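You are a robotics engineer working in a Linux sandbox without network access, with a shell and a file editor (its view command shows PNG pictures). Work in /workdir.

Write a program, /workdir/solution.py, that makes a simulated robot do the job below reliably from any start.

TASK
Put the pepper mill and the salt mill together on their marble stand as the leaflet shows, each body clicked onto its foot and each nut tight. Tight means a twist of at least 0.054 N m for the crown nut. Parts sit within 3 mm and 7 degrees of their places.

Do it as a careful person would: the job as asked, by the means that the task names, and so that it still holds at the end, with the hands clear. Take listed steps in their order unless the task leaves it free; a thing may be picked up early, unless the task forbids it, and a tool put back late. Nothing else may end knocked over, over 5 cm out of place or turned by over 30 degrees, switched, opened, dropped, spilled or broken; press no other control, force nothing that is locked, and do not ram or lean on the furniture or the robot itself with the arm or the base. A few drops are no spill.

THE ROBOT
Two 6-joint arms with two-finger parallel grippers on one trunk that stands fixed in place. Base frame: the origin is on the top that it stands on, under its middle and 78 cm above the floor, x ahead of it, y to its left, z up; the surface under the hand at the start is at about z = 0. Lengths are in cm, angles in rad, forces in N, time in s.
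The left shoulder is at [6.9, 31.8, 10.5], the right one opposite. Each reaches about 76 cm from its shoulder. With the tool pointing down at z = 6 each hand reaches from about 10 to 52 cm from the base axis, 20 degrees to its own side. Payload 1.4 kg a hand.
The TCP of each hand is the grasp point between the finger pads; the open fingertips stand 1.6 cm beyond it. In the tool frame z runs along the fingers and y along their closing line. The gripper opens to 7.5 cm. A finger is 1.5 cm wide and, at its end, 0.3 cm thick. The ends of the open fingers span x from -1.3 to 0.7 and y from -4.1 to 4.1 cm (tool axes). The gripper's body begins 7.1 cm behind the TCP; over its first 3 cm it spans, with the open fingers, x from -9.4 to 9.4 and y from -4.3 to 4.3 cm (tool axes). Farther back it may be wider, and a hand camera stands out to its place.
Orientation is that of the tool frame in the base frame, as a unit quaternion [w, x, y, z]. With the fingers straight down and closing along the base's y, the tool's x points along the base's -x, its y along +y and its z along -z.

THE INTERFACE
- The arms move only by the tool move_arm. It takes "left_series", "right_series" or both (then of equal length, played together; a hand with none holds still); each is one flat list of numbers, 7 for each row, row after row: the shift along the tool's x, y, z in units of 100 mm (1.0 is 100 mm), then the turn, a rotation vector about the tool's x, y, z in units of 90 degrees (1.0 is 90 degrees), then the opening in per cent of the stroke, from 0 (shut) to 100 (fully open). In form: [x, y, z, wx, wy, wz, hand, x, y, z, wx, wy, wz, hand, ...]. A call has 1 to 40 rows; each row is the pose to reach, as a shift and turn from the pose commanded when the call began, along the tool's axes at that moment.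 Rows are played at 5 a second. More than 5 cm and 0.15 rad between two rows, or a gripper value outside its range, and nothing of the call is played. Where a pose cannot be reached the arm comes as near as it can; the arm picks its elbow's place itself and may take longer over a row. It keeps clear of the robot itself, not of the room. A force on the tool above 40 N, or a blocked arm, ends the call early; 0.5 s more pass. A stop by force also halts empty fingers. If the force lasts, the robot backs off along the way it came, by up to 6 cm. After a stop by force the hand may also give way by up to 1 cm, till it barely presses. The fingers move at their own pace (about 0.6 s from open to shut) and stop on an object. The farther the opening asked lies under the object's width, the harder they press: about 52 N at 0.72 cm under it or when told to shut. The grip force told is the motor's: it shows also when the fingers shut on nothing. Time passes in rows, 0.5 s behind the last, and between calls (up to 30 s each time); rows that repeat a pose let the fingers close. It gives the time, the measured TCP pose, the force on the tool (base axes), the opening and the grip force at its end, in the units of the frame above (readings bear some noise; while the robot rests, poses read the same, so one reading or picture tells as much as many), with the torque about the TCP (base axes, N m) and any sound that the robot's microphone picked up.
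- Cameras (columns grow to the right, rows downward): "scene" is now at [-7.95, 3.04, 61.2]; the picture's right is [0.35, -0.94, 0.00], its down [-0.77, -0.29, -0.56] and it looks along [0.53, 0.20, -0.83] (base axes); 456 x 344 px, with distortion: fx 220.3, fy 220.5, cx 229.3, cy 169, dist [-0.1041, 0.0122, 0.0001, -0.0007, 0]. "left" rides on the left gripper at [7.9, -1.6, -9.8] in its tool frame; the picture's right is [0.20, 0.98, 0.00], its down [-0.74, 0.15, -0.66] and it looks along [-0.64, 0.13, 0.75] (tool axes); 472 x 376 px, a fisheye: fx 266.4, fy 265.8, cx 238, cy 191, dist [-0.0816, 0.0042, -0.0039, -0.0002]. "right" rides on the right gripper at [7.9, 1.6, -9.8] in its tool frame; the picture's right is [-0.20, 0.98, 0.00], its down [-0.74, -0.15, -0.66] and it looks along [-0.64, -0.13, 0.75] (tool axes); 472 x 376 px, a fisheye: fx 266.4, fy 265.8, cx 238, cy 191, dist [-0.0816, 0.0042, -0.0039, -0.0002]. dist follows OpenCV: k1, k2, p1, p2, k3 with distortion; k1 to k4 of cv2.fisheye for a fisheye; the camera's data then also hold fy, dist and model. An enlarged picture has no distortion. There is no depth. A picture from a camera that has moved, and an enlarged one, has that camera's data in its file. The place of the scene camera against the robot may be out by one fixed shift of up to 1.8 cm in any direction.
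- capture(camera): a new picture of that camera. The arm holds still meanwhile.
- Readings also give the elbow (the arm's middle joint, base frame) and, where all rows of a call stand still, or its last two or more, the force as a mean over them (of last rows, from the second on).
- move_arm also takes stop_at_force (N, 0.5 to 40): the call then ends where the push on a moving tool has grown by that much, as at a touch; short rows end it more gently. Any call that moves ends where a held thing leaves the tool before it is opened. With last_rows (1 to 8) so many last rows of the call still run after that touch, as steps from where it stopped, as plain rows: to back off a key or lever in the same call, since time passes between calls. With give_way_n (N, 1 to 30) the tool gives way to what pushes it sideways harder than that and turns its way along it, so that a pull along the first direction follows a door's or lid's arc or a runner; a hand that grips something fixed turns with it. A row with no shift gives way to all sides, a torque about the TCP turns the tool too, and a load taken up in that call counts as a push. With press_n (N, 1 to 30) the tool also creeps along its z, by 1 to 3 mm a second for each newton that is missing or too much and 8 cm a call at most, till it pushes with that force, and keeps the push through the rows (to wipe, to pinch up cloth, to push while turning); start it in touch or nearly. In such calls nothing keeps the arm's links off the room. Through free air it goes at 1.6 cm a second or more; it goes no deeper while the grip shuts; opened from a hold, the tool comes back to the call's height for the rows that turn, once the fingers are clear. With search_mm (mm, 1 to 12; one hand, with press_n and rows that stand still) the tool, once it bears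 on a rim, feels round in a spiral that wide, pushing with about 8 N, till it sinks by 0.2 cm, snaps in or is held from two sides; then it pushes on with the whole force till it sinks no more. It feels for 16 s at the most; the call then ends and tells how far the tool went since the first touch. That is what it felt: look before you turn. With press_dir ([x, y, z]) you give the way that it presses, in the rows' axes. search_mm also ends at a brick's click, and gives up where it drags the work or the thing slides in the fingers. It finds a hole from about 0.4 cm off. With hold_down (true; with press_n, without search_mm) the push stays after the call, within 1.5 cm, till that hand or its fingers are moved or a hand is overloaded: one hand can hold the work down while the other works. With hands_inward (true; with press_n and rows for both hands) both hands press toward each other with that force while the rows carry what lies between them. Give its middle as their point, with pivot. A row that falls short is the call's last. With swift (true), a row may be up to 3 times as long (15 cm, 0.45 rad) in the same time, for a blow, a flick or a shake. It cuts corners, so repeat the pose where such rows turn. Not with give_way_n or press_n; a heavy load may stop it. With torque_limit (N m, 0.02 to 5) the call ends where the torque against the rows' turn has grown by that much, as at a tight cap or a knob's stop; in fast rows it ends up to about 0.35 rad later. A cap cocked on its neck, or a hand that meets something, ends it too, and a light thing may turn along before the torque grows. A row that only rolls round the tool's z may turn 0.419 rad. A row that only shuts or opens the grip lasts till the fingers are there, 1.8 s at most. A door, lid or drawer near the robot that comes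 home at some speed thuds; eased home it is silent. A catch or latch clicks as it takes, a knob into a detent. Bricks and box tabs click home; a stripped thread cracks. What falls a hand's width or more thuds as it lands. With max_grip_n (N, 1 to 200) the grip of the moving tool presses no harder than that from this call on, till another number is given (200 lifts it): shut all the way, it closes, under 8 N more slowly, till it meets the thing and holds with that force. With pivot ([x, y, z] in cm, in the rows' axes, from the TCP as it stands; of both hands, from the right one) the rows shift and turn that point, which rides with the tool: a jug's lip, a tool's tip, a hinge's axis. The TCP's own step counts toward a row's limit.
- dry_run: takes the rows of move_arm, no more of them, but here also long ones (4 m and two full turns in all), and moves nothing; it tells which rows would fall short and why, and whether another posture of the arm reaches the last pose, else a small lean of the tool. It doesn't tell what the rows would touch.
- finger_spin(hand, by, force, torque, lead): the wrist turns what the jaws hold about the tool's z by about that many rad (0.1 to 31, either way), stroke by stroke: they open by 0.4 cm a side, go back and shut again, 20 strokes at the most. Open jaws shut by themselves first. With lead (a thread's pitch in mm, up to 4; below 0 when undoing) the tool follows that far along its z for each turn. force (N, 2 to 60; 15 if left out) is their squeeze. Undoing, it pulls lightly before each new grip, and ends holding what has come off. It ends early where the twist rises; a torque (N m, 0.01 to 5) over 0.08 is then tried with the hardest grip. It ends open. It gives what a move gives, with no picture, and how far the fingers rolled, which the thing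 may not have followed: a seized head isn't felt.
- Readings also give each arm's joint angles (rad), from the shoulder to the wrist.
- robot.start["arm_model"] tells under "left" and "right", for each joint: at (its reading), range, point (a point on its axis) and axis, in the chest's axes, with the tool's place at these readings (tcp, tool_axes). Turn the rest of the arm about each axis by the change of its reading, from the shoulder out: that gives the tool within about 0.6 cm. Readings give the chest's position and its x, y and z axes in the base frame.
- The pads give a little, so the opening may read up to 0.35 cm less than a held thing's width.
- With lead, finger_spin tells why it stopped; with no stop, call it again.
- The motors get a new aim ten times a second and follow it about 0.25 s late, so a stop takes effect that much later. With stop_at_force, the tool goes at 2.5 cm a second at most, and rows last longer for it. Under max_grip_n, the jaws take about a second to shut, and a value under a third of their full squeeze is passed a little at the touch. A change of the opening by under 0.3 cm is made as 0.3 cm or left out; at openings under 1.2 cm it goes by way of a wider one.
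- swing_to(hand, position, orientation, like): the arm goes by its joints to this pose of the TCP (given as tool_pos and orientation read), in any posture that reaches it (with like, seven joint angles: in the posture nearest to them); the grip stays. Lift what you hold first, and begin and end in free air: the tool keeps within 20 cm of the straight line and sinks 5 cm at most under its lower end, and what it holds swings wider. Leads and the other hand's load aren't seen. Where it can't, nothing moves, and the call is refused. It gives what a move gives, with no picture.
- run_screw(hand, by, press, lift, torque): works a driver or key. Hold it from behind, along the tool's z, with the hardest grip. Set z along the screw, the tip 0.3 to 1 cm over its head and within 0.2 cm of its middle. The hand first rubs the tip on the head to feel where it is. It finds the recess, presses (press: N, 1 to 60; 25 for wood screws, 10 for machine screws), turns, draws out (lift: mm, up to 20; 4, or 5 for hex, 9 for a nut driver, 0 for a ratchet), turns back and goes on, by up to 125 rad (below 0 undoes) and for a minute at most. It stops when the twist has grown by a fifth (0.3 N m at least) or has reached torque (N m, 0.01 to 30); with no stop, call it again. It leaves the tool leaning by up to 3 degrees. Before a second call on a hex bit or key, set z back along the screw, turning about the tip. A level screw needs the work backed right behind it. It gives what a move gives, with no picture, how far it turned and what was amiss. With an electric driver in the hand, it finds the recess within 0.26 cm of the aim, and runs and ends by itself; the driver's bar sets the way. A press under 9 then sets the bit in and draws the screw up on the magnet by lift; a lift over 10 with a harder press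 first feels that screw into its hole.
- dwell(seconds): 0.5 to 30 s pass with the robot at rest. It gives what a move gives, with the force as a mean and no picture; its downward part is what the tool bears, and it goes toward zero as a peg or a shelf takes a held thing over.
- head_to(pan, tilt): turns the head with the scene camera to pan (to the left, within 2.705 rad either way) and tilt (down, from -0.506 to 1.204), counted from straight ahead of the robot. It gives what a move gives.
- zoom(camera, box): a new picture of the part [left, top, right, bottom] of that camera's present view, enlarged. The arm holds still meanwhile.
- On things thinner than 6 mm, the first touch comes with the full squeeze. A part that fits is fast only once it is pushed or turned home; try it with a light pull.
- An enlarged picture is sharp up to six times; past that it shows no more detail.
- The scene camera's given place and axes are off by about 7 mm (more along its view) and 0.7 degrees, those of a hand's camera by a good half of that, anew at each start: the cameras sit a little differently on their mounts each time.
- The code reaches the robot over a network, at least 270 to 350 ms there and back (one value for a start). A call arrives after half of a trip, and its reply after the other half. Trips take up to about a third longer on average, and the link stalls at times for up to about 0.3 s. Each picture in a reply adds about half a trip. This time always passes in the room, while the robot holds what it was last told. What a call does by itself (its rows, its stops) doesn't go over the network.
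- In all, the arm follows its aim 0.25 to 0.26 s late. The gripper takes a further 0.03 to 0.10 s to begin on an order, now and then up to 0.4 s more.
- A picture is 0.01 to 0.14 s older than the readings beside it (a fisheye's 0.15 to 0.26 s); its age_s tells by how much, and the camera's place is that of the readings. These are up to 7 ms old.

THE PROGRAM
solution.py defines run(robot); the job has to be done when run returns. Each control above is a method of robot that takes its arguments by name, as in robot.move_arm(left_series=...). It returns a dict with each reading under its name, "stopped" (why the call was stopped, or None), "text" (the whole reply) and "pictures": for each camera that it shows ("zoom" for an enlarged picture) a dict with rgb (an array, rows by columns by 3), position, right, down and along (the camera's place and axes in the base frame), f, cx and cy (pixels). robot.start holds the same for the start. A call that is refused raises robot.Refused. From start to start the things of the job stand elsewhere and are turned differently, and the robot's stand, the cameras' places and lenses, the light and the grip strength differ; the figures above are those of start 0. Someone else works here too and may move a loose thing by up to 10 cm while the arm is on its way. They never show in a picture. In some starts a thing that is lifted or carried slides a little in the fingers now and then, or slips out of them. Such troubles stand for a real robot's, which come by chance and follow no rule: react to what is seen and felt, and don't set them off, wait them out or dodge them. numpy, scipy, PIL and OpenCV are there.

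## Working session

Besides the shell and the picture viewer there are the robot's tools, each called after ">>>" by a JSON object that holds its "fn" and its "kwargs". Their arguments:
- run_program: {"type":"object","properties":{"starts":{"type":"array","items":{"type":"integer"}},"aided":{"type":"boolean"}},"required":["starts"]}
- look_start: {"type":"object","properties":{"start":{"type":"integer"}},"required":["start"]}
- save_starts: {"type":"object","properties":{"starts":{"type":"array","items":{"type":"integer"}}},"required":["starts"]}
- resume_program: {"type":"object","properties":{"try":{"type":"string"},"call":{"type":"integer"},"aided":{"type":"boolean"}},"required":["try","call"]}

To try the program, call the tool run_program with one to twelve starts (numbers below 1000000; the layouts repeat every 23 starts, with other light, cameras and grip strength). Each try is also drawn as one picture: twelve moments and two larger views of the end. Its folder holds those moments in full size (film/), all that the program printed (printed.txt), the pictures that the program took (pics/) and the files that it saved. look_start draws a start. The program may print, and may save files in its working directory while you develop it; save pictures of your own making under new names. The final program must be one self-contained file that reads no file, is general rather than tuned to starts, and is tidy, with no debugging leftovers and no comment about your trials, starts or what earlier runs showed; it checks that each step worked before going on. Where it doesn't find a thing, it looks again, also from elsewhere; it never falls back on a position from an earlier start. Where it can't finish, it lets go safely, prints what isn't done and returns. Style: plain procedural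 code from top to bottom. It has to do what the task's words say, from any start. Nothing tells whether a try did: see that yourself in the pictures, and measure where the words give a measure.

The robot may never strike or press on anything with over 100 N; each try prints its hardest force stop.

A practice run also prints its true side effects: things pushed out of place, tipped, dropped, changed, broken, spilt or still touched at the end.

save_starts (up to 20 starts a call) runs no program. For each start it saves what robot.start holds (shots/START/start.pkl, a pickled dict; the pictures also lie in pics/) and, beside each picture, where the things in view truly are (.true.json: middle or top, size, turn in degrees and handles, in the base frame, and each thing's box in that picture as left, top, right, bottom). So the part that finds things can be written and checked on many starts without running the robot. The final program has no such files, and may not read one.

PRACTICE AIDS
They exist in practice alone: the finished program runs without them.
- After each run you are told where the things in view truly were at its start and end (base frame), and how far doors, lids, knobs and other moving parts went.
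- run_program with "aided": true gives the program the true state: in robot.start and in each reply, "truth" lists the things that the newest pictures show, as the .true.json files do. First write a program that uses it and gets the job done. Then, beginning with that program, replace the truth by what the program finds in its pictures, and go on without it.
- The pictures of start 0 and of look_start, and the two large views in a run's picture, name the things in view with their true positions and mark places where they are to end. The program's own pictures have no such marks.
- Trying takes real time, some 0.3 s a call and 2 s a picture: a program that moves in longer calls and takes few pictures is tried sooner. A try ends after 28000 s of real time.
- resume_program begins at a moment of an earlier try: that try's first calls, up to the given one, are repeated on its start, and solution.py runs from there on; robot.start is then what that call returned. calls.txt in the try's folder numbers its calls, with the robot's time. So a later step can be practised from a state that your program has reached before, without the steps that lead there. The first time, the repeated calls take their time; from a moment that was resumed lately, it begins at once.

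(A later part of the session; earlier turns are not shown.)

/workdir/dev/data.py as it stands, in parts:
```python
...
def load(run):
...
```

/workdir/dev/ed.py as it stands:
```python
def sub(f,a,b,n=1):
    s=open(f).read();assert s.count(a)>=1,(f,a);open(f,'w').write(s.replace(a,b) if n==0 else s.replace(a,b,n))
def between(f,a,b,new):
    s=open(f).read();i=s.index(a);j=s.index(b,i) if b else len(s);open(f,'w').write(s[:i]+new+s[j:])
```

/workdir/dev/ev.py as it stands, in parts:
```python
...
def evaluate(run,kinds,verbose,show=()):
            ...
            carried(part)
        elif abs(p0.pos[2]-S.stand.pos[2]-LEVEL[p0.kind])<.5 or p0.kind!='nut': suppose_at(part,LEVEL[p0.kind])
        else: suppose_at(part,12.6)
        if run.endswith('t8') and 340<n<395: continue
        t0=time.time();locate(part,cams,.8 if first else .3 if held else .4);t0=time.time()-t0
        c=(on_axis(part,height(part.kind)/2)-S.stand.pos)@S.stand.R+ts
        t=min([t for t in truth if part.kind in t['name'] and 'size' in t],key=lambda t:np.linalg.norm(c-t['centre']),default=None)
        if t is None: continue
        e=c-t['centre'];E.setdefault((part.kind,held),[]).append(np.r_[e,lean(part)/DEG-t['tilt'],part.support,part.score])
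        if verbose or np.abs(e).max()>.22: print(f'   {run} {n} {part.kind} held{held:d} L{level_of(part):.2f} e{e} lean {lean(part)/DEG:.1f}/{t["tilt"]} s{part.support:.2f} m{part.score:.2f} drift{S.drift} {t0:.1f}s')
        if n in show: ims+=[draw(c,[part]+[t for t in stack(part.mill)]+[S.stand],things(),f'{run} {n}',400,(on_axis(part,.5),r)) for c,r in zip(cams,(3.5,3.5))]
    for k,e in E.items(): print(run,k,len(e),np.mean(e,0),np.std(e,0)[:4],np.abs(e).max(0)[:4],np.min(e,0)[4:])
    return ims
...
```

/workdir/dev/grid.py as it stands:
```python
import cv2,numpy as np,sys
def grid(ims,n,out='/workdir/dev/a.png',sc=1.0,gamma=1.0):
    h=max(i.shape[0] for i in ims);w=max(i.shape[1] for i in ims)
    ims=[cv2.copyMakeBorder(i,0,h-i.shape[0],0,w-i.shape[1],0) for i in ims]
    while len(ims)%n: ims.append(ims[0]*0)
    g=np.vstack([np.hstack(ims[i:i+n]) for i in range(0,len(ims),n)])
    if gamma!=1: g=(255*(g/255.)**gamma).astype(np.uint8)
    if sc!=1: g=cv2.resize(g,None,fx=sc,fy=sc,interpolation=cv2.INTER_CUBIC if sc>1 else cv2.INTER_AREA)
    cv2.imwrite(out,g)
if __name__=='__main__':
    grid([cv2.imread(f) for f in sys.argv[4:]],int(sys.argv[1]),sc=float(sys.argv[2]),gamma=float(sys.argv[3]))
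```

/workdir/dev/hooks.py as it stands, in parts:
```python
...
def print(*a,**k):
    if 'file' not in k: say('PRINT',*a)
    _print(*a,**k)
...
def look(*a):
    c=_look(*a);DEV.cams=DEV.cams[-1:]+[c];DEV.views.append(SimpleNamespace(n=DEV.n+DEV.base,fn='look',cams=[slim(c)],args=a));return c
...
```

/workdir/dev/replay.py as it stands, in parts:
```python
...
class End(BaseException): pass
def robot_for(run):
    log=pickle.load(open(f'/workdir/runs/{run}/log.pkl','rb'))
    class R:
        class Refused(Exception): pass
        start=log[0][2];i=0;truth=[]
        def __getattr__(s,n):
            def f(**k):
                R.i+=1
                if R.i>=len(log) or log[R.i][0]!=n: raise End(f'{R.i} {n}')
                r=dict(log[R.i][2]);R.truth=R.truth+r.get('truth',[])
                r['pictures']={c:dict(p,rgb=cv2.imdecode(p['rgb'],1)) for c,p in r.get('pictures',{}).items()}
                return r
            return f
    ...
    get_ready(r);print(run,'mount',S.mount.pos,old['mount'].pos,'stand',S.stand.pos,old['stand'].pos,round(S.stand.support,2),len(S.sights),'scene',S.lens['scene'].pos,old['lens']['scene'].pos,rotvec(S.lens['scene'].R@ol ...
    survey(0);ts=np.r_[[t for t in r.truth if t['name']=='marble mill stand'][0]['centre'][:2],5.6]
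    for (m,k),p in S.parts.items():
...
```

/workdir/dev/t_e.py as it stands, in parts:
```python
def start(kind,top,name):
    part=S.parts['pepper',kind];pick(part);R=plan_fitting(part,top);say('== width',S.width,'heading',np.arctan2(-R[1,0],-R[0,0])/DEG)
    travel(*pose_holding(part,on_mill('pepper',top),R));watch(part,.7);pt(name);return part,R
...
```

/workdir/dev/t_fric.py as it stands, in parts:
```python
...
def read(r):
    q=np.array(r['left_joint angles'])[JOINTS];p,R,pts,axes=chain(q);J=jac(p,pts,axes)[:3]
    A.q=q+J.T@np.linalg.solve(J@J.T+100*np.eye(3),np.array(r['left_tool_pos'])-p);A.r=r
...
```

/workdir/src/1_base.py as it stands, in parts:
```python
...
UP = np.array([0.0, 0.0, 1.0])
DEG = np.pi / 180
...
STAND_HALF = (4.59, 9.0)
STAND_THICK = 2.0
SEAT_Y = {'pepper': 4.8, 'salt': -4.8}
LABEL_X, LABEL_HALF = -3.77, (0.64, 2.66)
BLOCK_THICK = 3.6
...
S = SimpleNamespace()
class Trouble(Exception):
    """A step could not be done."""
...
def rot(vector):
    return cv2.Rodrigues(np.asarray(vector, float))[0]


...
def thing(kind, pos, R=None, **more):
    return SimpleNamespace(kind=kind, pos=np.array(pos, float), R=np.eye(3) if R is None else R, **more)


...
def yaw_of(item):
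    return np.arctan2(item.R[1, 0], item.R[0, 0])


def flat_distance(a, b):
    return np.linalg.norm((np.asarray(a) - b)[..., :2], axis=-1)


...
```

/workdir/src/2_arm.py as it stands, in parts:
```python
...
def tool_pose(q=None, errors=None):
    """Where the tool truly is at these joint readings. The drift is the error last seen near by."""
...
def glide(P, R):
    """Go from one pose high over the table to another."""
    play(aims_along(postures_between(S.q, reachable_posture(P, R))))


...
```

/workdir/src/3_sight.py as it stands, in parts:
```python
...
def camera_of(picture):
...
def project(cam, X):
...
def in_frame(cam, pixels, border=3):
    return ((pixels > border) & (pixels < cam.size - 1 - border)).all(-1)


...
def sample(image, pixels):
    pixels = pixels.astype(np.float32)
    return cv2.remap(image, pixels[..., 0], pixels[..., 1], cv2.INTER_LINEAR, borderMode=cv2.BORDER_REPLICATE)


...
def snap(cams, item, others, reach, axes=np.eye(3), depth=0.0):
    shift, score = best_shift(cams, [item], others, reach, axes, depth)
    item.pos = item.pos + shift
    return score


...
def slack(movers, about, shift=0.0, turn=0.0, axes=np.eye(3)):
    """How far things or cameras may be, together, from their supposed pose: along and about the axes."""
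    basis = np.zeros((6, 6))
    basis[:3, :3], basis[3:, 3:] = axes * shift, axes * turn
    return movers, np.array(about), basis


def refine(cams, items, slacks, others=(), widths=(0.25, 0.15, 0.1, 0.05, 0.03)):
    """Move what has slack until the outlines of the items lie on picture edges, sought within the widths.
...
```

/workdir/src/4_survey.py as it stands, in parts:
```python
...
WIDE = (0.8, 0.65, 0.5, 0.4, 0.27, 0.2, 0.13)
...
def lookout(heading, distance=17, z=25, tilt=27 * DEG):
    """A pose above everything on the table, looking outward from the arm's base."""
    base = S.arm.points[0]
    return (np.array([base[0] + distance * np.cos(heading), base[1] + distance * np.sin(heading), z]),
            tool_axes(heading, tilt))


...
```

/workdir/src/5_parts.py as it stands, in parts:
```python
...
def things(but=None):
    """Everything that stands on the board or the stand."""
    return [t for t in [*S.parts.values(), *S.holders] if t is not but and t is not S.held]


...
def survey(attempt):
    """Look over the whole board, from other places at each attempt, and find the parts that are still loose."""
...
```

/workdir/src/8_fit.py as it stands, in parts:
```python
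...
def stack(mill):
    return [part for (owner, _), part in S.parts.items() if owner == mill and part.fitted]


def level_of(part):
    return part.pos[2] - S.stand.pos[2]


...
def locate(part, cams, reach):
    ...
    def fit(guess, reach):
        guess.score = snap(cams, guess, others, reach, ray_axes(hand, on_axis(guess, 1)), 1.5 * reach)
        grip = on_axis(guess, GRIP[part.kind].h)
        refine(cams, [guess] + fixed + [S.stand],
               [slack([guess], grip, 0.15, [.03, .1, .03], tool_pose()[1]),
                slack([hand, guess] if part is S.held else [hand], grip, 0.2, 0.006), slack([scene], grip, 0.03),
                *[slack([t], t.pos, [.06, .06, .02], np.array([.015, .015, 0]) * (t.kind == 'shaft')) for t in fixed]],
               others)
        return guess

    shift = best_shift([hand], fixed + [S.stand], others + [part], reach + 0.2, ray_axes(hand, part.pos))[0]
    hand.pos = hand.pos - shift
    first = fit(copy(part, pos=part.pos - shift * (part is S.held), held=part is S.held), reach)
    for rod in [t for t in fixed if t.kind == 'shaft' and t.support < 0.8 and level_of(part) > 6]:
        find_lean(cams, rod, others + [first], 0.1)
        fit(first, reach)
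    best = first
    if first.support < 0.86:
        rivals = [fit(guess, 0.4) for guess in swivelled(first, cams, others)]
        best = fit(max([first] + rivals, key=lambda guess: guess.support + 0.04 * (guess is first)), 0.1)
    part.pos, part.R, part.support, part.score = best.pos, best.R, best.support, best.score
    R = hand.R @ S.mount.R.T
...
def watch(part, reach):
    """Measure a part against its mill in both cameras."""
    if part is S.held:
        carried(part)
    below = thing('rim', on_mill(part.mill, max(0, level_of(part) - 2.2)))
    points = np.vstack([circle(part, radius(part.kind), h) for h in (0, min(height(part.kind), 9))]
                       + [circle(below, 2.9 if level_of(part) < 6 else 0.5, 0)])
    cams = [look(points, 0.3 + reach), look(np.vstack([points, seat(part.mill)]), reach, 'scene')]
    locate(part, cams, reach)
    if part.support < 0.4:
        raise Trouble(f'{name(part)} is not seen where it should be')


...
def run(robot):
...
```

View /workdir/dev/a.png

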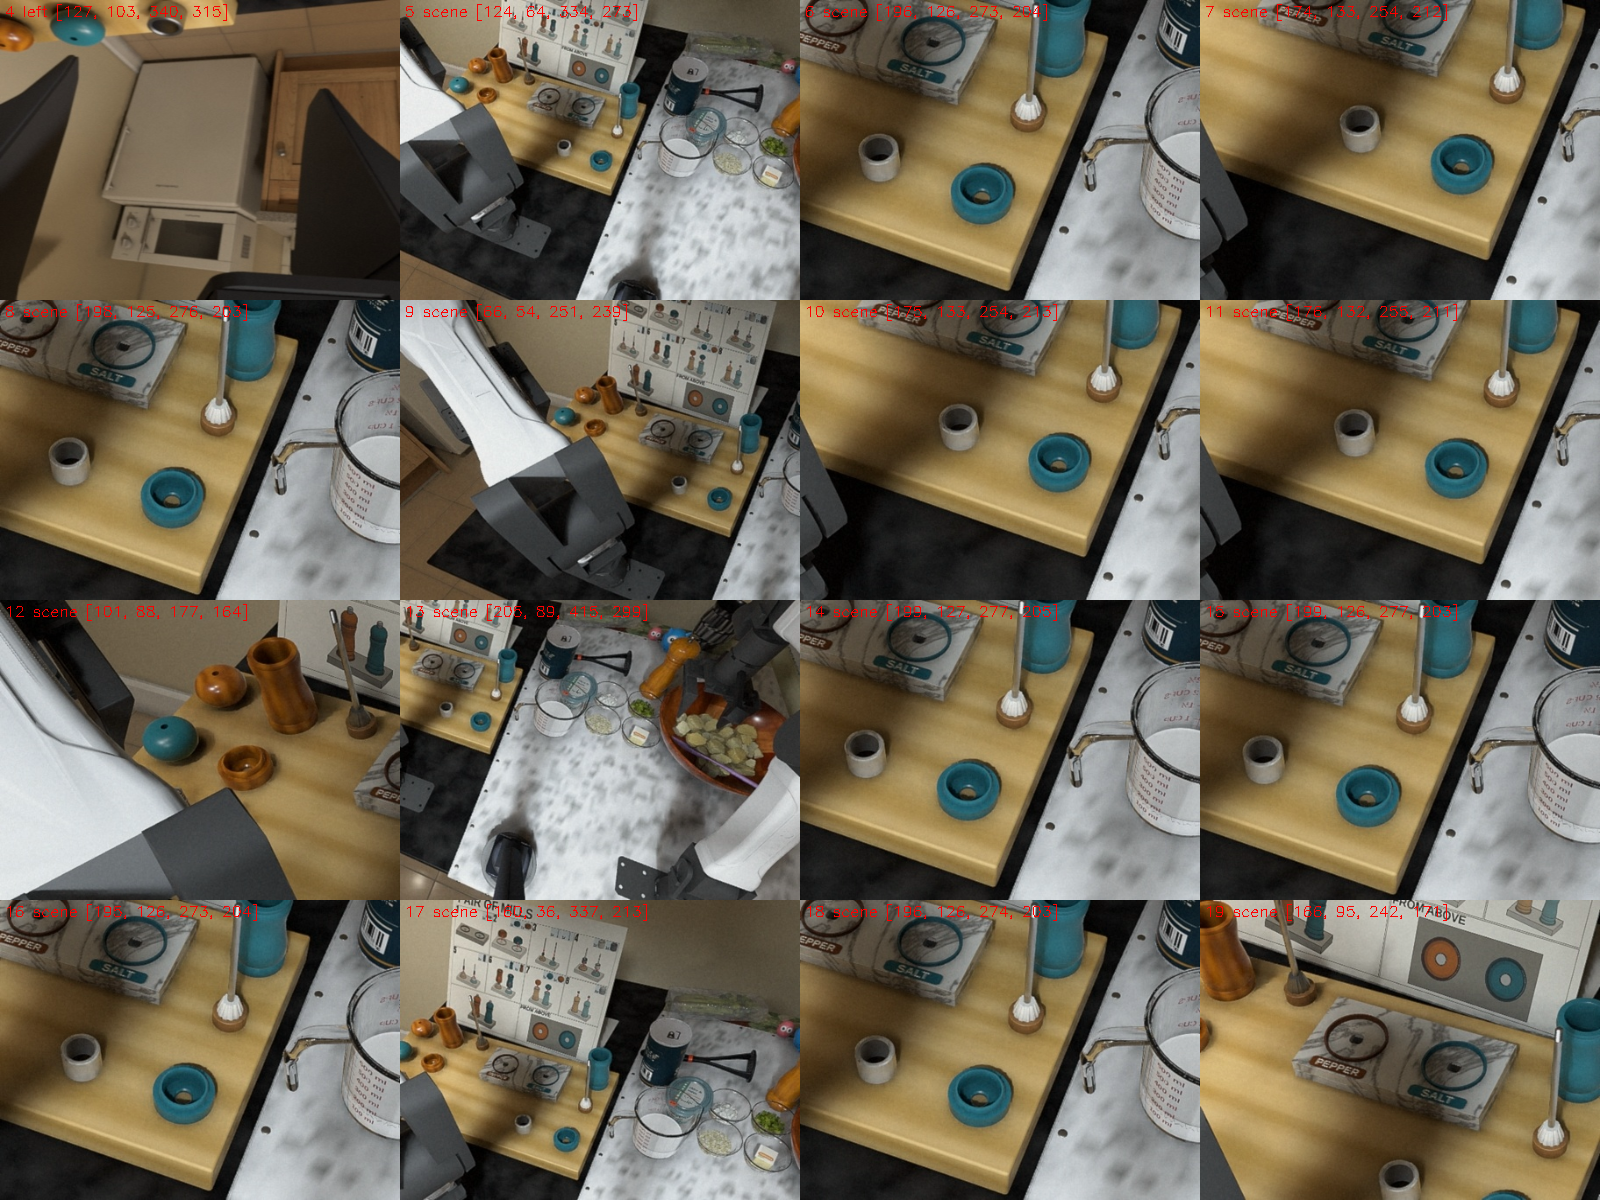

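```bash
cd /workdir && python3 - <<'E'
exec(open('dev/ed.py').read())
f='src/4_survey.py'
between(f,"def find_stand","def sight_stand",'''def stand_pattern(grain):
    """The stand from above with some board round it, as logarithms of red/green and green/blue."""
    x, y = np.meshgrid(*[np.arange(-half - 1.4, half + 1.41, grain / 4) for half in STAND_HALF], indexing='ij')
    pattern = np.tile(np.float32([.15, .65]), x.shape + (1,))
    pattern[(np.abs(x) < STAND_HALF[0]) & (np.abs(y) < STAND_HALF[1])] = .05, .1
    for mill, colour in (('pepper', (.55, .35)), ('salt', (-.9, -.15))):
        aside = np.abs(y - SEAT_Y[mill])
        label = (np.abs(x - LABEL_X) < LABEL_HALF[0]) & (aside < LABEL_HALF[1])
        pattern[label | (np.abs(np.hypot(x, aside) - 2.77) < 0.2)] = colour
    return cv2.resize(pattern, None, fx=0.25, fy=0.25, interpolation=cv2.INTER_AREA)


def stand_guesses(cam, middle, grain=0.4):
    """For each turn of the stand, the place where its colours match best; the likeliest first."""
    colours = np.log(cam.rgb.astype(np.float32) + 15)
    colours, pattern = colours[..., :2] - colours[..., 1:], stand_pattern(grain)
    u = np.arange(-52, 52, grain)
    plane, guesses = np.stack(np.meshgrid(u, u, [0], indexing='ij'), -1)[:, :, 0], []
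    for yaw in np.arange(0, 360, 6) * DEG:
        places = middle + plane @ rot(UP * yaw).T
        pixels = project(cam, places)
        above = sample(colours, pixels) * in_frame(cam, pixels)[..., None]
        scores = cv2.matchTemplate(above, pattern, cv2.TM_CCOEFF_NORMED)
        corner = np.unravel_index(scores.argmax(), scores.shape)
        guesses.append((scores.max(), thing('stand', places[tuple(corner + np.array(pattern.shape[:2]) // 2)],
                                            rot(UP * yaw))))
    return sorted(guesses, key=lambda guess: -guess[0])


def find_stand():
    """Search the scene camera's view for the stand. Returns it and a close picture of it."""
    lens = S.lens['scene']
    z = BLOCK_THICK + STAND_THICK
    ahead = lens.pos + lens.R[:, 2] * (z - lens.pos[2]) / lens.R[2, 2]
    for heading in (None, 100 * DEG, -20 * DEG):
        if heading:
            glide(*lookout(heading))
        for _, stand in stand_guesses(look(ahead, 42, 'scene'), ahead)[:2]:
            close = look(stand.pos, 10.5, 'scene')
            snap([close], stand, things(), 1.5)
            refine([close], [stand], [slack([stand], stand.pos, 1.0, [.01, .01, .1])], things(), WIDE)
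            if stand.support > 0.55:
                pos = close.pos + (stand.pos - close.pos) * (z - close.pos[2]) / (stand.pos - close.pos)[2]
                return thing('stand', pos, rot(UP * yaw_of(stand))), close
    raise Trouble('the marble stand was not found')


''')
E
cat > /tmp/a.py <<'E'
import sys,json,time;sys.path.insert(0,'/workdir/dev')
from lib import *
for n in sorted(int(d.split('/')[-1]) for d in glob.glob('/workdir/shots/*')):
    st=pickle.load(open(f'/workdir/shots/{n}/start.pkl','rb'));cam=camera_of(st['pictures']['scene'])
    th=json.load(open(glob.glob(f'/workdir/shots/{n}/pics/*scene*.true.json')[0]))['things']
    ts=np.array([t['centre'][:2] for t in th if t['name']=='salt mill foot'][0])-(26.5,15.7)+(39.5,30.2)
    ahead=cam.pos+cam.R[:,2]*(5.6-cam.pos[2])/cam.R[2,2];t0=time.time()
    g=stand_guesses(cam,ahead);other=[s for s,t in g if flat_distance(t.pos,g[0][1].pos)>4 or abs(yaw_of(t)-yaw_of(g[0][1]))>.5]
    print(n,ts,ahead[:2],round(g[0][0],2),g[0][1].pos[:2]-ts,round(yaw_of(g[0][1])/DEG),round(max(other),2),round(time.time()-t0,1))
E
OMP_NUM_THREADS=1 python3 /tmp/a.py
```

```text
0 [39.5 30.2] [27.48 16.41] 0.76 [-0.82 -0.19] 0 0.54 1.5
2 [34.5 35.2] [36.21 25.71] 0.55 [-0.69 -1.49] 0 0.48 1.1
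3 [39.5 30.2] [33.15 33.78] 0.78 [0.05 0.78] 0 0.56 1.2
4 [39.5 30.2] [43.11 41.01] 0.76 [0.41 0.41] 0 0.54 1.1
6 [39.5 25.2] [26.3  27.03] 0.79 [-0.8   1.43] 0 0.55 1.1
8 [39.5 20.2] [33.63 18.17] 0.78 [1.33 0.37] 0 0.53 1.3
10 [39.5 30.2] [34.61 44.25] 0.77 [-0.09  0.05] 0 0.55 1.5
11 [34.5 30.2] [33.91 38.96] 0.81 [-0.99  1.56] 0 0.54 1.5
12 [34.5 30.2] [46.94 33.69] 0.81 [ 0.04 -0.51] 0 0.56 1.5
13 [39.5 25.2] [17.97 31.29] 0.75 [1.27 1.29] 0 0.53 1.6
15 [34.5 25.2] [44.22 31.36] 0.78 [0.52 0.56] 0 0.54 1.6
16 [39.5 30.2] [35.56 41.8 ] 0.78 [-0.74 -1.2 ] 0 0.55 1.6
19 [34.5 25.2] [27.37 31.02] 0.79 [-0.33 -2.58] 0 0.54 1.5
20 [39.5 30.2] [49.9  31.58] 0.79 [-1.6   0.18] 0 0.55 1.6
21 [34.5 20.2] [34.83 21.22] 0.8 [-0.87  1.02] 0 0.54 1.3
23 [39.5 30.2] [22.39 32.4 ] 0.77 [ 0.49 -0.2 ] 0 0.55 1.2
25 [34.5 35.2] [29.09 29.16] 0.59 [-0.61  0.76] 0 0.48 1.3
26 [39.5 30.2] [20.87 36.87] 0.77 [-1.03 -0.13] 0 0.56 1.6
27 [39.5 30.2] [19.6  32.33] 0.77 [ 1.7  -0.27] 0 0.54 1.6
28 [39.5 30.2] [35.73 28.56] 0.77 [-0.17  0.76] 0 0.54 1.6
30 [34.5 25.2] [39.34 32.64] 0.79 [-1.56 -0.56] 0 0.54 1.6
31 [39.5 20.2] [35.4 19.7] 0.77 [ 1.5 -0.1] 0 0.53 1.5
32 [39.5 30.2] [38.95 42.64] 0.8 [-0.55  0.04] 0 0.56 1.2
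34 [34.5 30.2] [13.24 34.08] 0.77 [-0.06  1.48] 0 0.54 1.2
36 [39.5 25.2] [34.68 20.69] 0.76 [1.58 0.69] 0 0.54 1.3
39 [39.5 30.2] [31.12 27.51] 0.77 [ 0.82 -0.69] 0 0.55 1.2
```

```bash
cd /workdir && python3 - <<'E'
exec(open('dev/ed.py').read())
f='dev/replay.py'
sub(f,"                R.i+=1\n","""                R.i+=1
                while run.startswith('021') and 5<R.i<22 and n=='zoom' and log[R.i+1][0]=='zoom': R.i+=1
""")
sub(f,"survey(0);ts=","survey(0);r.truth=r.truth+r.log[75][2]['truth']+r.log[66][2]['truth'];ts=")
sub(f,"start=log[0][2];","start=log[0][2];log=log_;")
sub(f,"    class R:","    log_=log\n    class R:")
sub(f,"R.i>=len(log) or log[R.i][0]!=n","R.i>=len(log_) or log_[R.i][0]!=n")
E
cd dev; export OMP_NUM_THREADS=1; (python3 replay.py 021_start0 021_start2 > /tmp/o1 2>&1 &) ; python3 replay.py 021_start8 021_start13; sleep 5; cat /tmp/o1
```

```text
Traceback (most recent call last):
  File "/workdir/dev/replay.py", line 23, in <module>
    r=robot_for(run);t0=time.time()
  File "/workdir/dev/replay.py", line 8, in robot_for
    class R:
  File "/workdir/dev/replay.py", line 10, in R
    start=log[0][2];log=log_;i=0;truth=[]
          ^^^
NameError: name 'log' is not definedTraceback (most recent call last):
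  File "/workdir/dev/replay.py", line 23, in <module>
    r=robot_for(run);t0=time.time()
  File "/workdir/dev/replay.py", line 8, in robot_for
    class R:
    ...<10 lines>...
            return f
  File "/workdir/dev/replay.py", line 10, in R
    start=log[0][2];log=log_;i=0;truth=[]
          ^^^
NameError: name 'log' is not defined
```

```bash
cd /workdir/dev && sed -i 's/start=log\[0\]\[2\];log=log_/start=log_[0][2];log=log_/' replay.py; export OMP_NUM_THREADS=1; (python3 replay.py 021_start0 021_start2 > /tmp/o1 2>&1 &) ; python3 replay.py 021_start8 021_start13; sleep 5; cat /tmp/o1
```

```text
021_start8 mount [  8.04  -1.57 -10.65] [  8.04  -1.57 -10.65] stand [38.52 19.84  5.87] [38.54 19.88  5.95] 0.96 8 scene [-9.73  2.23 63.17] [-10.18   2.49  62.93] [-0.    0.37  0.25] 4
   pepper body pepper mill body [ 0.41  0.22 -0.  ] 0.44 0.0 0 [ 0.29  0.55 -1.09]
   salt body salt mill body [ 0.87  0.02 -0.  ] 0.3 0.0 0 [-0.68 -0.39  0.06]
   salt foot salt mill foot [ 0.36  0.14 -0.05] 0.43 0.0 0 [-1.09 -0.56 -0.03]
   pepper foot pepper mill foot [ 0.21  0.08 -0.05] 0.42 0.0 0 [ 0.37  0.98 -1.82]
   salt head salt mill head [ 0.37  0.38 -0.05] 0.49 0.0 0 [-0.97 -0.58  0.42]
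   pepper head pepper mill head [ 0.07  0.42 -0.05] 0.35 0.0 0 [ 0.29  0.54 -0.81]
   salt ring white burr ring [ 0.12  0.24 -0.  ] 0.55 0.0 0 [-0.18 -0.43  0.6 ]
   pepper ring silver burr ring [ 0.07  0.24 -0.  ] 0.46 0.0 0 [-0.02 -0.1  -0.58]
   pepper shaft silver cone shaft [0.25 0.16 0.01] 0.32 0.6 0 [-0.1  -0.29 -0.34]
   salt shaft white cone shaft [0.38 0.   0.04] 0.29 0.3 0 [-0.18 -0.43  0.85]
   pepper spring mill spring [0.09 0.15 0.  ] 0.43 0.0 0 [-0.12 -0.34 -0.25]
   salt spring mill spring [-0.08  0.15  0.  ] 0.36 0.0 0 [-0.1  -0.34 -0.1 ]
   pepper nut crown nut [-0.01  0.13 -0.  ] 0.41 0.0 0 [-0.08 -0.31 -0.37]
   salt nut crown nut [-0.08  0.13 -0.  ] 0.31 0.0 0 [-0.1  -0.29 -0.22]
46
021_start13 mount [ 7.49 -1.14 -9.22] [ 7.49 -1.14 -9.21] stand [40.15 25.71  5.44] [40.15 25.73  5.55] 0.96 8 scene [-8.84  5.91 60.57] [-9.79  5.17 60.49] [-0.53  0.52  0.12] 4
   salt body salt mill body [ 0.46  0.39 -0.  ] 0.38 0.0 0 [-0.66 -0.39  0.13]
   pepper body pepper mill body [ 0.26  0.09 -0.  ] 0.35 0.0 0 [ 0.33  0.64 -1.16]
   pepper foot pepper mill foot [ 0.16  0.11 -0.05] 0.48 0.0 0 [ 0.39  0.87 -1.73]
   salt foot salt mill foot [ 0.16  0.44 -0.05] 0.45 0.0 0 [-1.1  -0.58 -0.01]
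   salt head salt mill head [-0.11 -0.29 -0.05] 0.42 0.0 0 [-0.84 -0.55  0.22]
   pepper head pepper mill head [-0.11 -0.31 -0.05] 0.38 0.0 0 [ 0.28  0.49 -0.83]
   pepper ring silver burr ring [ 0.09  0.14 -0.  ] 0.53 0.0 0 [ 0.01 -0.05 -0.59]
   salt ring white burr ring [ 0.08  0.44 -0.  ] 0.46 0.0 0 [-0.15 -0.41  0.58]
   pepper shaft silver cone shaft [ 0.25  0.11 -0.25] 0.29 13.4 14 [-0.09 -0.33 -0.32]
   salt shaft white cone shaft [0.24 0.34 0.03] 0.29 0.5 0 [-0.18 -0.42  0.81]
   pepper spring mill spring [0.07 0.03 0.  ] 0.45 0.0 0 [-0.08 -0.32 -0.15]
   salt spring mill spring [0.05 0.03 0.  ] 0.45 0.0 0 [-0.1  -0.34 -0.2 ]
   pepper nut crown nut [ 0.07  0.05 -0.  ] 0.51 0.0 0 [-0.05 -0.26 -0.32]
   salt nut crown nut [ 0.05 -0.05 -0.  ] 0.44 0.0 0 [-0.05 -0.24 -0.39]
52
```

```bash
cd /workdir/dev && sleep 20; cat /tmp/o1; python3 - <<'E'
exec(open('/workdir/dev/ed.py').read())
f='/workdir/dev/ev.py'
sub(f,"part.support,part.score])","part.support,part.score,S.stand.support,getattr(S.parts[part.mill,'shaft'],'support',0)])")
sub(f,"np.min(e,0)[4:])","np.min(e,0)[4:],np.max(e,0)[4:])")
E
export OMP_NUM_THREADS=1; (python3 ev.py 0,8 all > /tmp/o1 2>&1 &) ; python3 ev.py 13 all;  cat /tmp/o1
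```

```text
021_start0 mount [ 7.55 -1.21 -9.48] [ 7.55 -1.21 -9.48] stand [39.04 29.74  5.78] [39.02 29.74  5.81] 0.93 8 scene [-9.26  2.54 62.3 ] [-8.71  2.45 62.93] [ 0.03 -0.6  -0.1 ] 4
   pepper body pepper mill body [ 0.23  0.06 -0.  ] 0.37 0.0 0 [ 0.3   0.48 -1.05]
   salt body salt mill body [ 0.39  0.26 -0.  ] 0.32 0.0 0 [-0.74 -0.44  0.04]
   salt foot salt mill foot [ 0.19  0.13 -0.05] 0.46 0.0 0 [-1.05 -0.56  0.01]
   pepper foot pepper mill foot [-0.07 -0.16 -0.05] 0.39 0.0 0 [ 0.38  0.88 -1.67]
   salt head salt mill head [-0.37 -0.46 -0.05] 0.39 0.0 0 [-0.83 -0.56  0.31]
   pepper head pepper mill head [-0.18 -0.25 -0.05] 0.38 0.0 0 [ 0.28  0.55 -0.84]
   salt ring white burr ring [-0.03  0.13 -0.  ] 0.56 0.0 0 [-0.15 -0.42  0.61]
   pepper ring silver burr ring [-0.08 -0.07 -0.  ] 0.42 0.0 0 [-0.02 -0.11 -0.58]
   salt shaft white cone shaft [0.31 0.1  0.03] 0.35 0.6 0 [-0.16 -0.42  0.7 ]
   pepper shaft silver cone shaft [-0.05  0.08  0.02] 0.28 0.4 0 [-0.09 -0.27 -0.27]
   pepper spring mill spring [-0.11  0.06  0.  ] 0.32 0.0 0 [-0.1  -0.31  0.01]
   salt spring mill spring [-0.13 -0.14  0.  ] 0.3 0.0 0 [-0.09 -0.3  -0.09]
   pepper nut crown nut [-0.21 -0.01 -0.  ] 0.36 0.0 0 [-0.07 -0.24 -0.24]
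   salt nut crown nut [ 0.07 -0.41 -0.  ] 0.34 0.0 0 [-0.03 -0.16 -0.35]
46
021_start2 mount [ 7.79 -1.21 -9.76] [ 7.79 -1.21 -9.76] stand [33.78 34.45  5.61] [33.77 34.45  5.65] 0.96 8 scene [-9.25  5.39 63.01] [-8.34  4.52 63.39] [ 0.13 -0.28 -1.33] 4
   salt body salt mill body [ 0.33  0.29 -0.  ] 0.34 0.0 0 [-0.68 -0.44  0.13]
   pepper body pepper mill body [ 0.44  0.   -0.  ] 0.28 0.0 0 [ 0.3   0.56 -1.01]
   pepper foot pepper mill foot [ 0.15 -0.19 -0.05] 0.43 0.0 0 [ 0.39  0.91 -1.9 ]
   salt foot salt mill foot [ 0.11  0.22 -0.05] 0.4 0.0 0 [-1.07 -0.54  0.08]
   pepper head pepper mill head [-0.13 -0.11 -0.05] 0.39 0.0 0 [ 0.29  0.54 -0.91]
   salt head salt mill head [-0.13 -0.19 -0.05] 0.35 0.0 0 [-0.67 -0.54  0.17]
   pepper ring silver burr ring [ 0.05  0.11 -0.  ] 0.43 0.0 0 [-0.01 -0.08 -0.55]
   salt ring white burr ring [ 0.01  0.32 -0.  ] 0.39 0.0 0 [-0.17 -0.38  0.77]
   salt shaft white cone shaft [0.18 0.29 0.03] 0.36 0.9 0 [-0.18 -0.44  0.89]
   pepper shaft silver cone shaft [ 0.17 -0.08  0.01] 0.31 0.7 0 [-0.09 -0.27 -0.34]
   pepper spring mill spring [-0.11 -0.04  0.  ] 0.4 0.0 0 [-0.09 -0.29 -0.18]
   salt spring mill spring [-0.09 -0.14  0.  ] 0.32 0.0 0 [-0.1  -0.37 -0.1 ]
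   pepper nut crown nut [-0.01 -0.05 -0.  ] 0.37 0.0 0 [-0.07 -0.27 -0.29]
   salt nut crown nut [-0.19 -0.15 -0.  ] 0.36 0.0 0 [-0.07 -0.23 -0.35]
59
   021_start13 317 spring held0 L2.07 e[ 0.92 -0.46 -0.93] lean 0.5/0 s0.67 m0.29 drift[-0.04 -0.04 -0.13] 2.0s
   021_start13 345 spring held1 L11.30 e[ 0.23 -0.13 -0.01] lean 7.7/4 s0.88 m0.26 drift[ 0.32 -0.   -0.12] 2.1s
021_start13 ('foot', True) 8 [-0.04 -0.03  0.04 -0.03  0.79  0.43  0.87  0.83] [0.04 0.03 0.03 0.4 ] [0.12 0.11 0.09 0.69] [0.76 0.38 0.83 0.81] [0.83 0.48 0.92 0.85]
021_start13 ('foot', False) 2 [-0.02 -0.01 -0.03  0.26  0.78  0.44  0.88  0.83] [0.02 0.01 0.   0.04] [0.04 0.02 0.03 0.31] [0.76 0.41 0.86 0.81] [0.8  0.47 0.9  0.85]
021_start13 ('shaft', True) 21 [ 0.01 -0.03  0.04 -0.08  0.93  0.49  0.95  0.93] [0.04 0.04 0.04 0.53] [0.09 0.09 0.11 1.11] [0.9  0.36 0.94 0.9 ] [0.97 0.55 0.98 0.97]
021_start13 ('shaft', False) 2 [-0.02 -0.02  0.01  0.22  0.93  0.45  0.95  0.93] [0.02 0.03 0.03 0.02] [0.04 0.04 0.04 0.24] [0.92 0.44 0.94 0.92] [0.94 0.46 0.95 0.94]
021_start13 ('ring', True) 9 [-0.02 -0.04 -0.01  0.44  0.93  0.67  0.9   0.89] [0.04 0.03 0.04 0.27] [0.09 0.1  0.08 1.02] [0.88 0.61 0.8  0.86] [0.98 0.74 0.99 0.95]
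021_start13 ('ring', False) 2 [-0.06 -0.09 -0.02  1.12  0.9   0.69  0.87  0.93] [0.02 0.02 0.02 0.83] [0.07 0.11 0.04 1.95] [0.84 0.57 0.86 0.92] [0.96 0.81 0.88 0.94]
021_start13 ('spring', True) 22 [ 0.07 -0.11  0.02  1.8   0.91  0.27  0.98  0.91] [0.1  0.03 0.09 2.3 ] [0.23 0.16 0.14 7.25] [0.83 0.22 0.97 0.88] [1.   0.33 0.99 0.94]
021_start13 ('spring', False) 2 [ 0.46 -0.26 -0.47  0.48  0.75  0.33  0.9   0.89] [0.46 0.19 0.46 0.02] [0.92 0.46 0.93 0.5 ] [0.67 0.29 0.89 0.86] [0.82 0.38 0.9  0.92]
021_start13 ('body', True) 9 [-0.01 -0.05  0.02  0.43  0.95  0.61  0.96  0.77] [0.03 0.03 0.05 0.33] [0.05 0.09 0.08 0.87] [0.94 0.57 0.95 0.7 ] [0.97 0.69 0.98 0.92]
021_start13 ('body', False) 2 [-0.04 -0.    0.02  0.37  0.9   0.52  0.95  0.88] [0.02 0.01 0.04 0.03] [0.06 0.02 0.06 0.4 ] [0.9  0.46 0.95 0.87] [0.9  0.57 0.96 0.9 ]
021_start13 ('head', True) 13 [ 0.   -0.07 -0.01 -0.05  0.95  0.56  0.98  0.91] [0.06 0.04 0.05 0.64] [0.11 0.15 0.12 1.77] [0.93 0.46 0.97 0.86] [0.97 0.65 0.99 0.95]
021_start13 ('head', False) 2 [ 0.01 -0.07 -0.04  0.36  0.94  0.61  0.97  0.88] [0.03 0.   0.06 0.06] [0.04 0.07 0.09 0.42] [0.94 0.55 0.96 0.87] [0.95 0.66 0.98 0.89]
021_start13 ('nut', True) 12 [ 0.01 -0.06  0.01  0.36  0.95  0.5   0.97  0.61] [0.04 0.04 0.05 1.1 ] [0.06 0.15 0.12 1.85] [0.91 0.41 0.94 0.2 ] [1.   0.6  0.98 0.85]
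021_start13 ('nut', False) 20 [ 0.02 -0.06 -0.    0.4   0.97  0.56  0.96  0.36] [0.04 0.05 0.04 0.63] [0.09 0.16 0.07 1.56] [0.9  0.39 0.95 0.24] [1.   0.68 0.98 0.47]
   021_start0 158 shaft held1 L1.26 e[-0.21  0.09  0.25] lean 2.0/1 s0.91 m0.56 drift[ 0.1  -0.26 -0.03] 0.5s
021_start0 ('foot', True) 9 [-0.04 -0.03  0.05  0.21  0.73  0.4   0.84  0.78] [0.04 0.03 0.06 0.48] [0.12 0.08 0.16 1.02] [0.67 0.35 0.78 0.74] [0.79 0.44 0.89 0.83]
021_start0 ('foot', False) 2 [-0.04 -0.04 -0.04  0.4   0.74  0.38  0.88  0.78] [0.02 0.   0.01 0.06] [0.05 0.04 0.05 0.46] [0.7  0.36 0.87 0.74] [0.78 0.4  0.89 0.83]
021_start0 ('shaft', True) 12 [-0.05 -0.02  0.09 -0.03  0.92  0.53  0.93  0.92] [0.05 0.04 0.06 0.46] [0.21 0.09 0.25 0.95] [0.87 0.42 0.91 0.87] [0.96 0.61 0.95 0.96]
021_start0 ('shaft', False) 2 [-0.04  0.    0.03  0.4   0.94  0.48  0.92  0.94] [0.02 0.   0.01 0.04] [0.05 0.01 0.05 0.44] [0.94 0.41 0.92 0.94] [0.94 0.55 0.92 0.94]
021_start0 ('ring', True) 4 [-0.03  0.   -0.    0.01  0.86  0.64  0.86  0.84] [0.03 0.03 0.06 0.5 ] [0.07 0.05 0.07 0.82] [0.77 0.57 0.78 0.76] [0.99 0.73 0.92 0.87]
021_start0 ('ring', False) 1 [-0.04  0.01 -0.05  1.95  0.74  0.54  0.83  0.88] [0. 0. 0. 0.] [0.04 0.01 0.05 1.95] [0.74 0.54 0.83 0.88] [0.74 0.54 0.83 0.88]
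   021_start8 117 shaft held1 L1.44 e[-0.17 -0.07  0.24] lean 1.0/1 s0.87 m0.57 drift[ 0.2   0.12 -0.01] 0.7s
   021_start8 286 spring held1 L13.39 e[-0.26 -0.01  0.18] lean 6.9/3 s0.91 m0.26 drift[0.32 0.19 0.18] 1.6s
   021_start8 304 spring held1 L13.42 e[-0.25 -0.01  0.22] lean 3.0/1 s0.88 m0.24 drift[0.24 0.04 0.2 ] 0.8s
   021_start8 310 spring held1 L13.49 e[-0.28  0.05  0.29] lean 4.5/2 s0.90 m0.24 drift[0.28 0.2  0.23] 1.6s
   021_start8 327 spring held1 L13.36 e[-0.23  0.01  0.23] lean 10.8/10 s0.87 m0.26 drift[0.13 0.21 0.22] 2.2s
   021_start8 416 spring held1 L13.36 e[-0.02 -0.04  0.26] lean 2.7/2 s0.90 m0.24 drift[0.25 0.12 0.37] 1.5s
021_start8 ('foot', True) 10 [-0.03 -0.01  0.02  0.14  0.75  0.4   0.87  0.79] [0.04 0.03 0.04 0.45] [0.11 0.07 0.08 0.8 ] [0.7  0.37 0.82 0.74] [0.8  0.44 0.92 0.84]
021_start8 ('foot', False) 2 [-0.02  0.02 -0.03  0.31  0.76  0.4   0.87  0.79] [0.04 0.01 0.02 0.23] [0.06 0.03 0.05 0.54] [0.74 0.38 0.87 0.74] [0.78 0.41 0.87 0.84]
021_start8 ('shaft', True) 11 [-0.08  0.    0.09 -0.33  0.93  0.53  0.94  0.93] [0.04 0.04 0.05 0.25] [0.17 0.07 0.24 0.8 ] [0.87 0.46 0.93 0.87] [0.95 0.59 0.96 0.95]
021_start8 ('shaft', False) 2 [-0.06  0.01  0.03  0.54  0.93  0.51  0.93  0.93] [0.01 0.01 0.01 0.28] [0.08 0.02 0.04 0.82] [0.92 0.51 0.93 0.92] [0.94 0.51 0.94 0.94]
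021_start8 ('ring', True) 16 [-0.03 -0.02  0.01  0.75  0.93  0.66  0.88  0.76] [0.05 0.03 0.05 1.84] [0.09 0.06 0.11 7.53] [0.83 0.47 0.78 0.48] [0.99 0.8  0.98 1.  ]
021_start8 ('ring', False) 2 [-0.07  0.01  0.01  0.88  0.88  0.67  0.86  0.89] [0.02 0.01 0.02 0.65] [0.1  0.02 0.03 1.53] [0.83 0.56 0.86 0.85] [0.92 0.78 0.86 0.93]
021_start8 ('spring', True) 32 [-0.12  0.01  0.15  1.38  0.89  0.24  0.98  0.89] [0.09 0.03 0.05 1.38] [0.28 0.1  0.29 3.86] [0.78 0.2  0.96 0.86] [0.97 0.29 0.99 0.91]
021_start8 ('spring', False) 1 [-0.02 -0.06  0.    0.37  0.81  0.31  0.89  0.87] [0. 0. 0. 0.] [0.02 0.06 0.   0.37] [0.81 0.31 0.89 0.87] [0.81 0.31 0.89 0.87]
```

```bash
cd /workdir && python3 - <<'E'
exec(open('/workdir/dev/ed.py').read())
f='src/8_fit.py'
sub(f,"t.support < 0.8 and level_of(part) > 6]","t.support < 0.8 and level_of(part) > 6 and part.kind != 'nut']")
sub(f,"[slack([guess], grip, 0.15, [.03, .1, .03], tool_pose()[1]),","[slack([guess], grip, 0.15, np.array([.03, .1, .03]) / (3 if part.kind == 'spring' else 1), tool_pose()[1]),")
sub(f,"""    if part.support < 0.4:
        raise""","""    if S.stand.support < 0.45:
        raise Trouble('the stand is not seen where it was')
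    if part.support < 0.45:
        raise""")
E
cd dev; export OMP_NUM_THREADS=1; (python3 ev.py 8 spring v > /tmp/o1 2>&1 &) ; python3 ev.py 13 spring v;  sleep 10; cat /tmp/o1
```

```text
   021_start13 281 spring held1 L15.25 e[-0.02 -0.03  0.05] lean 1.2/1 s1.00 m0.24 drift[ 0.17  0.26 -0.02] 1.2s
   021_start13 286 spring held1 L14.03 e[ 0.02 -0.1   0.13] lean 1.0/3 s0.91 m0.32 drift[ 0.12  0.15 -0.02] 0.6s
   021_start13 289 spring held1 L13.29 e[-0.05 -0.12  0.09] lean 2.2/4 s0.89 m0.31 drift[0.12 0.   0.02] 0.6s
   021_start13 292 spring held1 L13.30 e[ 0.03 -0.1   0.1 ] lean 2.0/4 s0.88 m0.30 drift[0.16 0.01 0.04] 1.4s
   021_start13 295 spring held1 L13.36 e[-0.08 -0.09  0.16] lean 1.0/3 s0.94 m0.28 drift[0.15 0.03 0.09] 0.7s
   021_start13 298 spring held1 L13.82 e[-0.03 -0.08  0.12] lean 2.4/4 s0.99 m0.31 drift[ 0.12  0.2  -0.03] 0.7s
   021_start13 302 spring held1 L14.34 e[-0.06 -0.09  0.14] lean 1.8/3 s0.90 m0.32 drift[ 0.12  0.05 -0.  ] 0.7s
   021_start13 306 spring held1 L14.32 e[-0.06 -0.12  0.12] lean 1.7/3 s0.92 m0.32 drift[ 0.09  0.04 -0.01] 0.7s
   021_start13 309 spring held1 L14.31 e[-0.05 -0.1   0.11] lean 1.9/3 s0.95 m0.33 drift[ 0.08  0.02 -0.01] 0.8s
   021_start13 312 spring held1 L12.89 e[-0.05 -0.1   0.09] lean 3.2/4 s0.89 m0.31 drift[0.13 0.12 0.01] 0.7s
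   021_start13 317 spring held0 L2.07 e[ 0.93 -0.46 -0.93] lean 0.3/0 s0.66 m0.29 drift[-0.04 -0.04 -0.13] 1.7s
   021_start13 328 spring held1 L15.07 e[ 0.13 -0.12 -0.03] lean 1.1/1 s0.88 m0.24 drift[0.22 0.13 0.02] 1.2s
   021_start13 333 spring held1 L14.11 e[ 0.1  -0.12  0.01] lean 0.8/2 s0.86 m0.27 drift[ 0.25 -0.07 -0.01] 1.2s
   021_start13 336 spring held1 L13.98 e[ 0.17 -0.12 -0.02] lean 1.1/1 s0.89 m0.27 drift[ 0.24 -0.08 -0.1 ] 0.7s
   021_start13 339 spring held1 L13.25 e[ 0.11 -0.13  0.05] lean 2.2/2 s0.86 m0.23 drift[ 0.33 -0.13  0.01] 1.9s
   021_start13 342 spring held1 L13.27 e[ 0.05 -0.12  0.07] lean 1.3/1 s0.96 m0.25 drift[ 0.29 -0.2   0.06] 1.4s
   021_start13 345 spring held1 L11.29 e[ 0.17 -0.12 -0.01] lean 3.6/4 s0.89 m0.26 drift[ 0.28  0.02 -0.09] 1.3s
   021_start13 348 spring held1 L13.65 e[ 0.06 -0.13 -0.15] lean 1.1/0 s0.87 m0.26 drift[ 0.32 -0.09 -0.13] 1.2s
   021_start13 353 spring held1 L13.66 e[ 0.3  -0.05 -0.14] lean 1.4/1 s0.80 m0.26 drift[ 0.34 -0.17 -0.17] 1.1s
   021_start13 356 spring held1 L13.62 e[ 0.39 -0.03 -0.18] lean 1.4/1 s0.81 m0.22 drift[ 0.37 -0.14 -0.16] 1.2s
   021_start13 360 spring held1 L13.75 e[ 0.15 -0.15 -0.05] lean 1.3/2 s0.80 m0.24 drift[ 0.31 -0.18 -0.14] 1.2s
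   021_start13 364 spring held1 L13.80 e[ 0.14 -0.08 -0.1 ] lean 0.7/1 s0.84 m0.25 drift[ 0.28 -0.16 -0.11] 1.2s
   021_start13 367 spring held1 L12.48 e[ 0.31 -0.09 -0.12] lean 1.9/2 s0.71 m0.23 drift[ 0.29 -0.19 -0.12] 1.2s
   021_start13 372 spring held0 L1.89 e[-0.01 -0.07 -0.01] lean 0.4/0 s0.81 m0.38 drift[ 0.15 -0.15 -0.08] 1.6s
021_start13 ('spring', True) 22 [ 0.08 -0.1   0.02 -0.62  0.88  0.27  0.98  0.91] [0.13 0.03 0.1  0.9 ] [0.39 0.15 0.18 1.99] [0.71 0.22 0.97 0.88] [1.   0.33 0.99 0.95]
021_start13 ('spring', False) 2 [ 0.46 -0.26 -0.47  0.35  0.73  0.33  0.9   0.9 ] [0.47 0.19 0.46 0.01] [0.93 0.46 0.93 0.36] [0.66 0.29 0.89 0.88] [0.81 0.38 0.9  0.92]
```

```bash
cd /workdir/dev && sleep 5; cat /tmp/o1 | cut -c1-120; sed -i 's/(on_axis(part,.5),r)) for c,r in zip(cams,(3.5,3.5))/(on_axis(part,.7),r)) for c,r in zip(cams,(2.5,2.5))/' ev.py; OMP_NUM_THREADS=1 python3 ev.py 13:302:336:353:356:364:367 spring >/dev/null
```

```text
   021_start8 262 spring held1 L15.24 e[-0.07  0.03  0.04] lean 1.1/1 s0.87 m0.21 drift[0.25 0.25 0.08] 1.2s
   021_start8 267 spring held1 L13.88 e[-0.1  -0.01  0.18] lean 1.2/1 s0.88 m0.24 drift[0.18 0.16 0.07] 0.8s
   021_start8 270 spring held1 L13.92 e[-0.06 -0.02  0.12] lean 0.7/1 s0.88 m0.20 drift[0.18 0.18 0.06] 0.8s
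   021_start8 274 spring held1 L13.95 e[-0.17  0.05  0.15] lean 1.1/1 s0.92 m0.22 drift[0.18 0.05 0.04] 0.7s
   021_start8 277 spring held1 L13.95 e[-0.09 -0.02  0.15] lean 0.8/1 s0.87 m0.21 drift[0.17 0.13 0.09] 0.8s
   021_start8 280 spring held1 L13.38 e[-0.17 -0.04  0.18] lean 0.8/1 s0.85 m0.24 drift[0.21 0.07 0.22] 1.3s
   021_start8 283 spring held1 L13.36 e[-0.09  0.02  0.16] lean 1.0/0 s0.82 m0.25 drift[0.18 0.13 0.24] 2.0s
   021_start8 286 spring held1 L13.41 e[-0.22 -0.03  0.21] lean 3.6/3 s0.94 m0.26 drift[0.26 0.21 0.26] 1.2s
   021_start8 289 spring held1 L13.73 e[-0.15  0.    0.13] lean 4.7/4 s0.95 m0.29 drift[0.18 0.2  0.05] 0.7s
   021_start8 294 spring held1 L13.94 e[-0.08  0.04  0.13] lean 1.9/1 s0.89 m0.22 drift[0.2  0.18 0.09] 1.3s
   021_start8 298 spring held1 L13.99 e[-0.09 -0.    0.19] lean 2.3/1 s0.91 m0.24 drift[0.16 0.14 0.05] 0.6s
   021_start8 301 spring held1 L13.96 e[-0.11 -0.02  0.16] lean 2.0/1 s0.89 m0.22 drift[0.17 0.15 0.07] 0.7s
   021_start8 304 spring held1 L13.42 e[-0.23 -0.01  0.22] lean 1.5/1 s0.88 m0.26 drift[0.22 0.05 0.22] 0.7s
   021_start8 307 spring held1 L13.37 e[-0.14  0.06  0.17] lean 3.2/2 s0.87 m0.26 drift[0.25 0.1  0.27] 2.0s
   021_start8 310 spring held1 L13.41 e[-0.22  0.03  0.21] lean 1.5/2 s0.92 m0.24 drift[0.26 0.21 0.26] 1.5s
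   021_start8 313 spring held1 L13.58 e[-0.1   0.08  0.08] lean 2.7/3 s0.84 m0.29 drift[0.18 0.21 0.01] 1.3s
   021_start8 318 spring held1 L13.98 e[-0.13 -0.01  0.18] lean 1.2/1 s0.89 m0.22 drift[0.16 0.16 0.08] 1.2s
   021_start8 321 spring held1 L13.36 e[-0.15  0.02  0.16] lean 1.0/1 s0.93 m0.25 drift[0.17 0.14 0.19] 0.7s
   021_start8 324 spring held1 L13.38 e[-0.12 -0.05  0.18] lean 2.0/2 s0.80 m0.30 drift[0.19 0.14 0.24] 2.0s
   021_start8 327 spring held1 L13.40 e[-0.12 -0.04  0.3 ] lean 2.5/10 s0.84 m0.23 drift[0.13 0.22 0.25] 1.9s
   021_start8 330 spring held1 L13.82 e[0.05 0.   0.12] lean 3.8/12 s0.85 m0.26 drift[0.14 0.21 0.08] 1.0s
   021_start8 335 spring held1 L14.19 e[-0.03 -0.01  0.18] lean 2.4/10 s0.91 m0.23 drift[0.11 0.14 0.16] 0.6s
   021_start8 338 spring held1 L13.33 e[-0.09 -0.08  0.23] lean 1.7/9 s0.86 m0.27 drift[0.12 0.14 0.25] 0.7s
   021_start8 402 spring held1 L15.24 e[0.03 0.   0.14] lean 0.2/1 s0.94 m0.24 drift[0.23 0.11 0.12] 1.2s
   021_start8 407 spring held1 L13.78 e[ 0.04 -0.01  0.18] lean 1.4/1 s0.87 m0.25 drift[0.19 0.03 0.16] 0.7s
   021_start8 410 spring held1 L13.33 e[-0.06 -0.01  0.13] lean 1.4/1 s0.90 m0.25 drift[ 0.2  -0.04  0.27] 1.3s
   021_start8 413 spring held1 L13.39 e[-0.01  0.    0.19] lean 0.6/1 s0.95 m0.23 drift[0.19 0.02 0.4 ] 1.4s
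   021_start8 416 spring held1 L13.37 e[-0.01 -0.04  0.27] lean 2.0/2 s0.90 m0.25 drift[0.23 0.13 0.38] 1.3s
   021_start8 419 spring held1 L13.51 e[-0.01 -0.    0.11] lean 2.8/3 s0.95 m0.25 drift[0.15 0.08 0.15] 0.7s
   021_start8 424 spring held1 L13.86 e[-0.01  0.01  0.16] lean 1.0/1 s0.89 m0.26 drift[0.19 0.04 0.16] 0.7s
   021_start8 427 spring held1 L13.98 e[-0.02  0.03  0.18] lean 1.3/1 s0.95 m0.27 drift[0.21 0.05 0.15] 0.7s
   021_start8 430 spring held1 L12.12 e[-0.02  0.02  0.12] lean 2.8/2 s0.86 m0.23 drift[ 0.17 -0.02  0.23] 1.2s
   021_start8 435 spring held0 L1.91 e[-0.03 -0.06  0.01] lean 0.2/0 s0.81 m0.30 drift[-0.05 -0.1  -0.12] 1.5s
021_start8 ('spring', True) 32 [-0.09 -0.    0.17 -0.75  0.89  0.24  0.98  0.89] [0.07 0.03 0.05 2.66] [0.23 0.08 0.3  8
021_start8 ('spring', False) 1 [-0.03 -0.06  0.01  0.24  0.81  0.3   0.88  0.87] [0. 0. 0. 0.] [0.03 0.06 0.01 0.24] [0.
```

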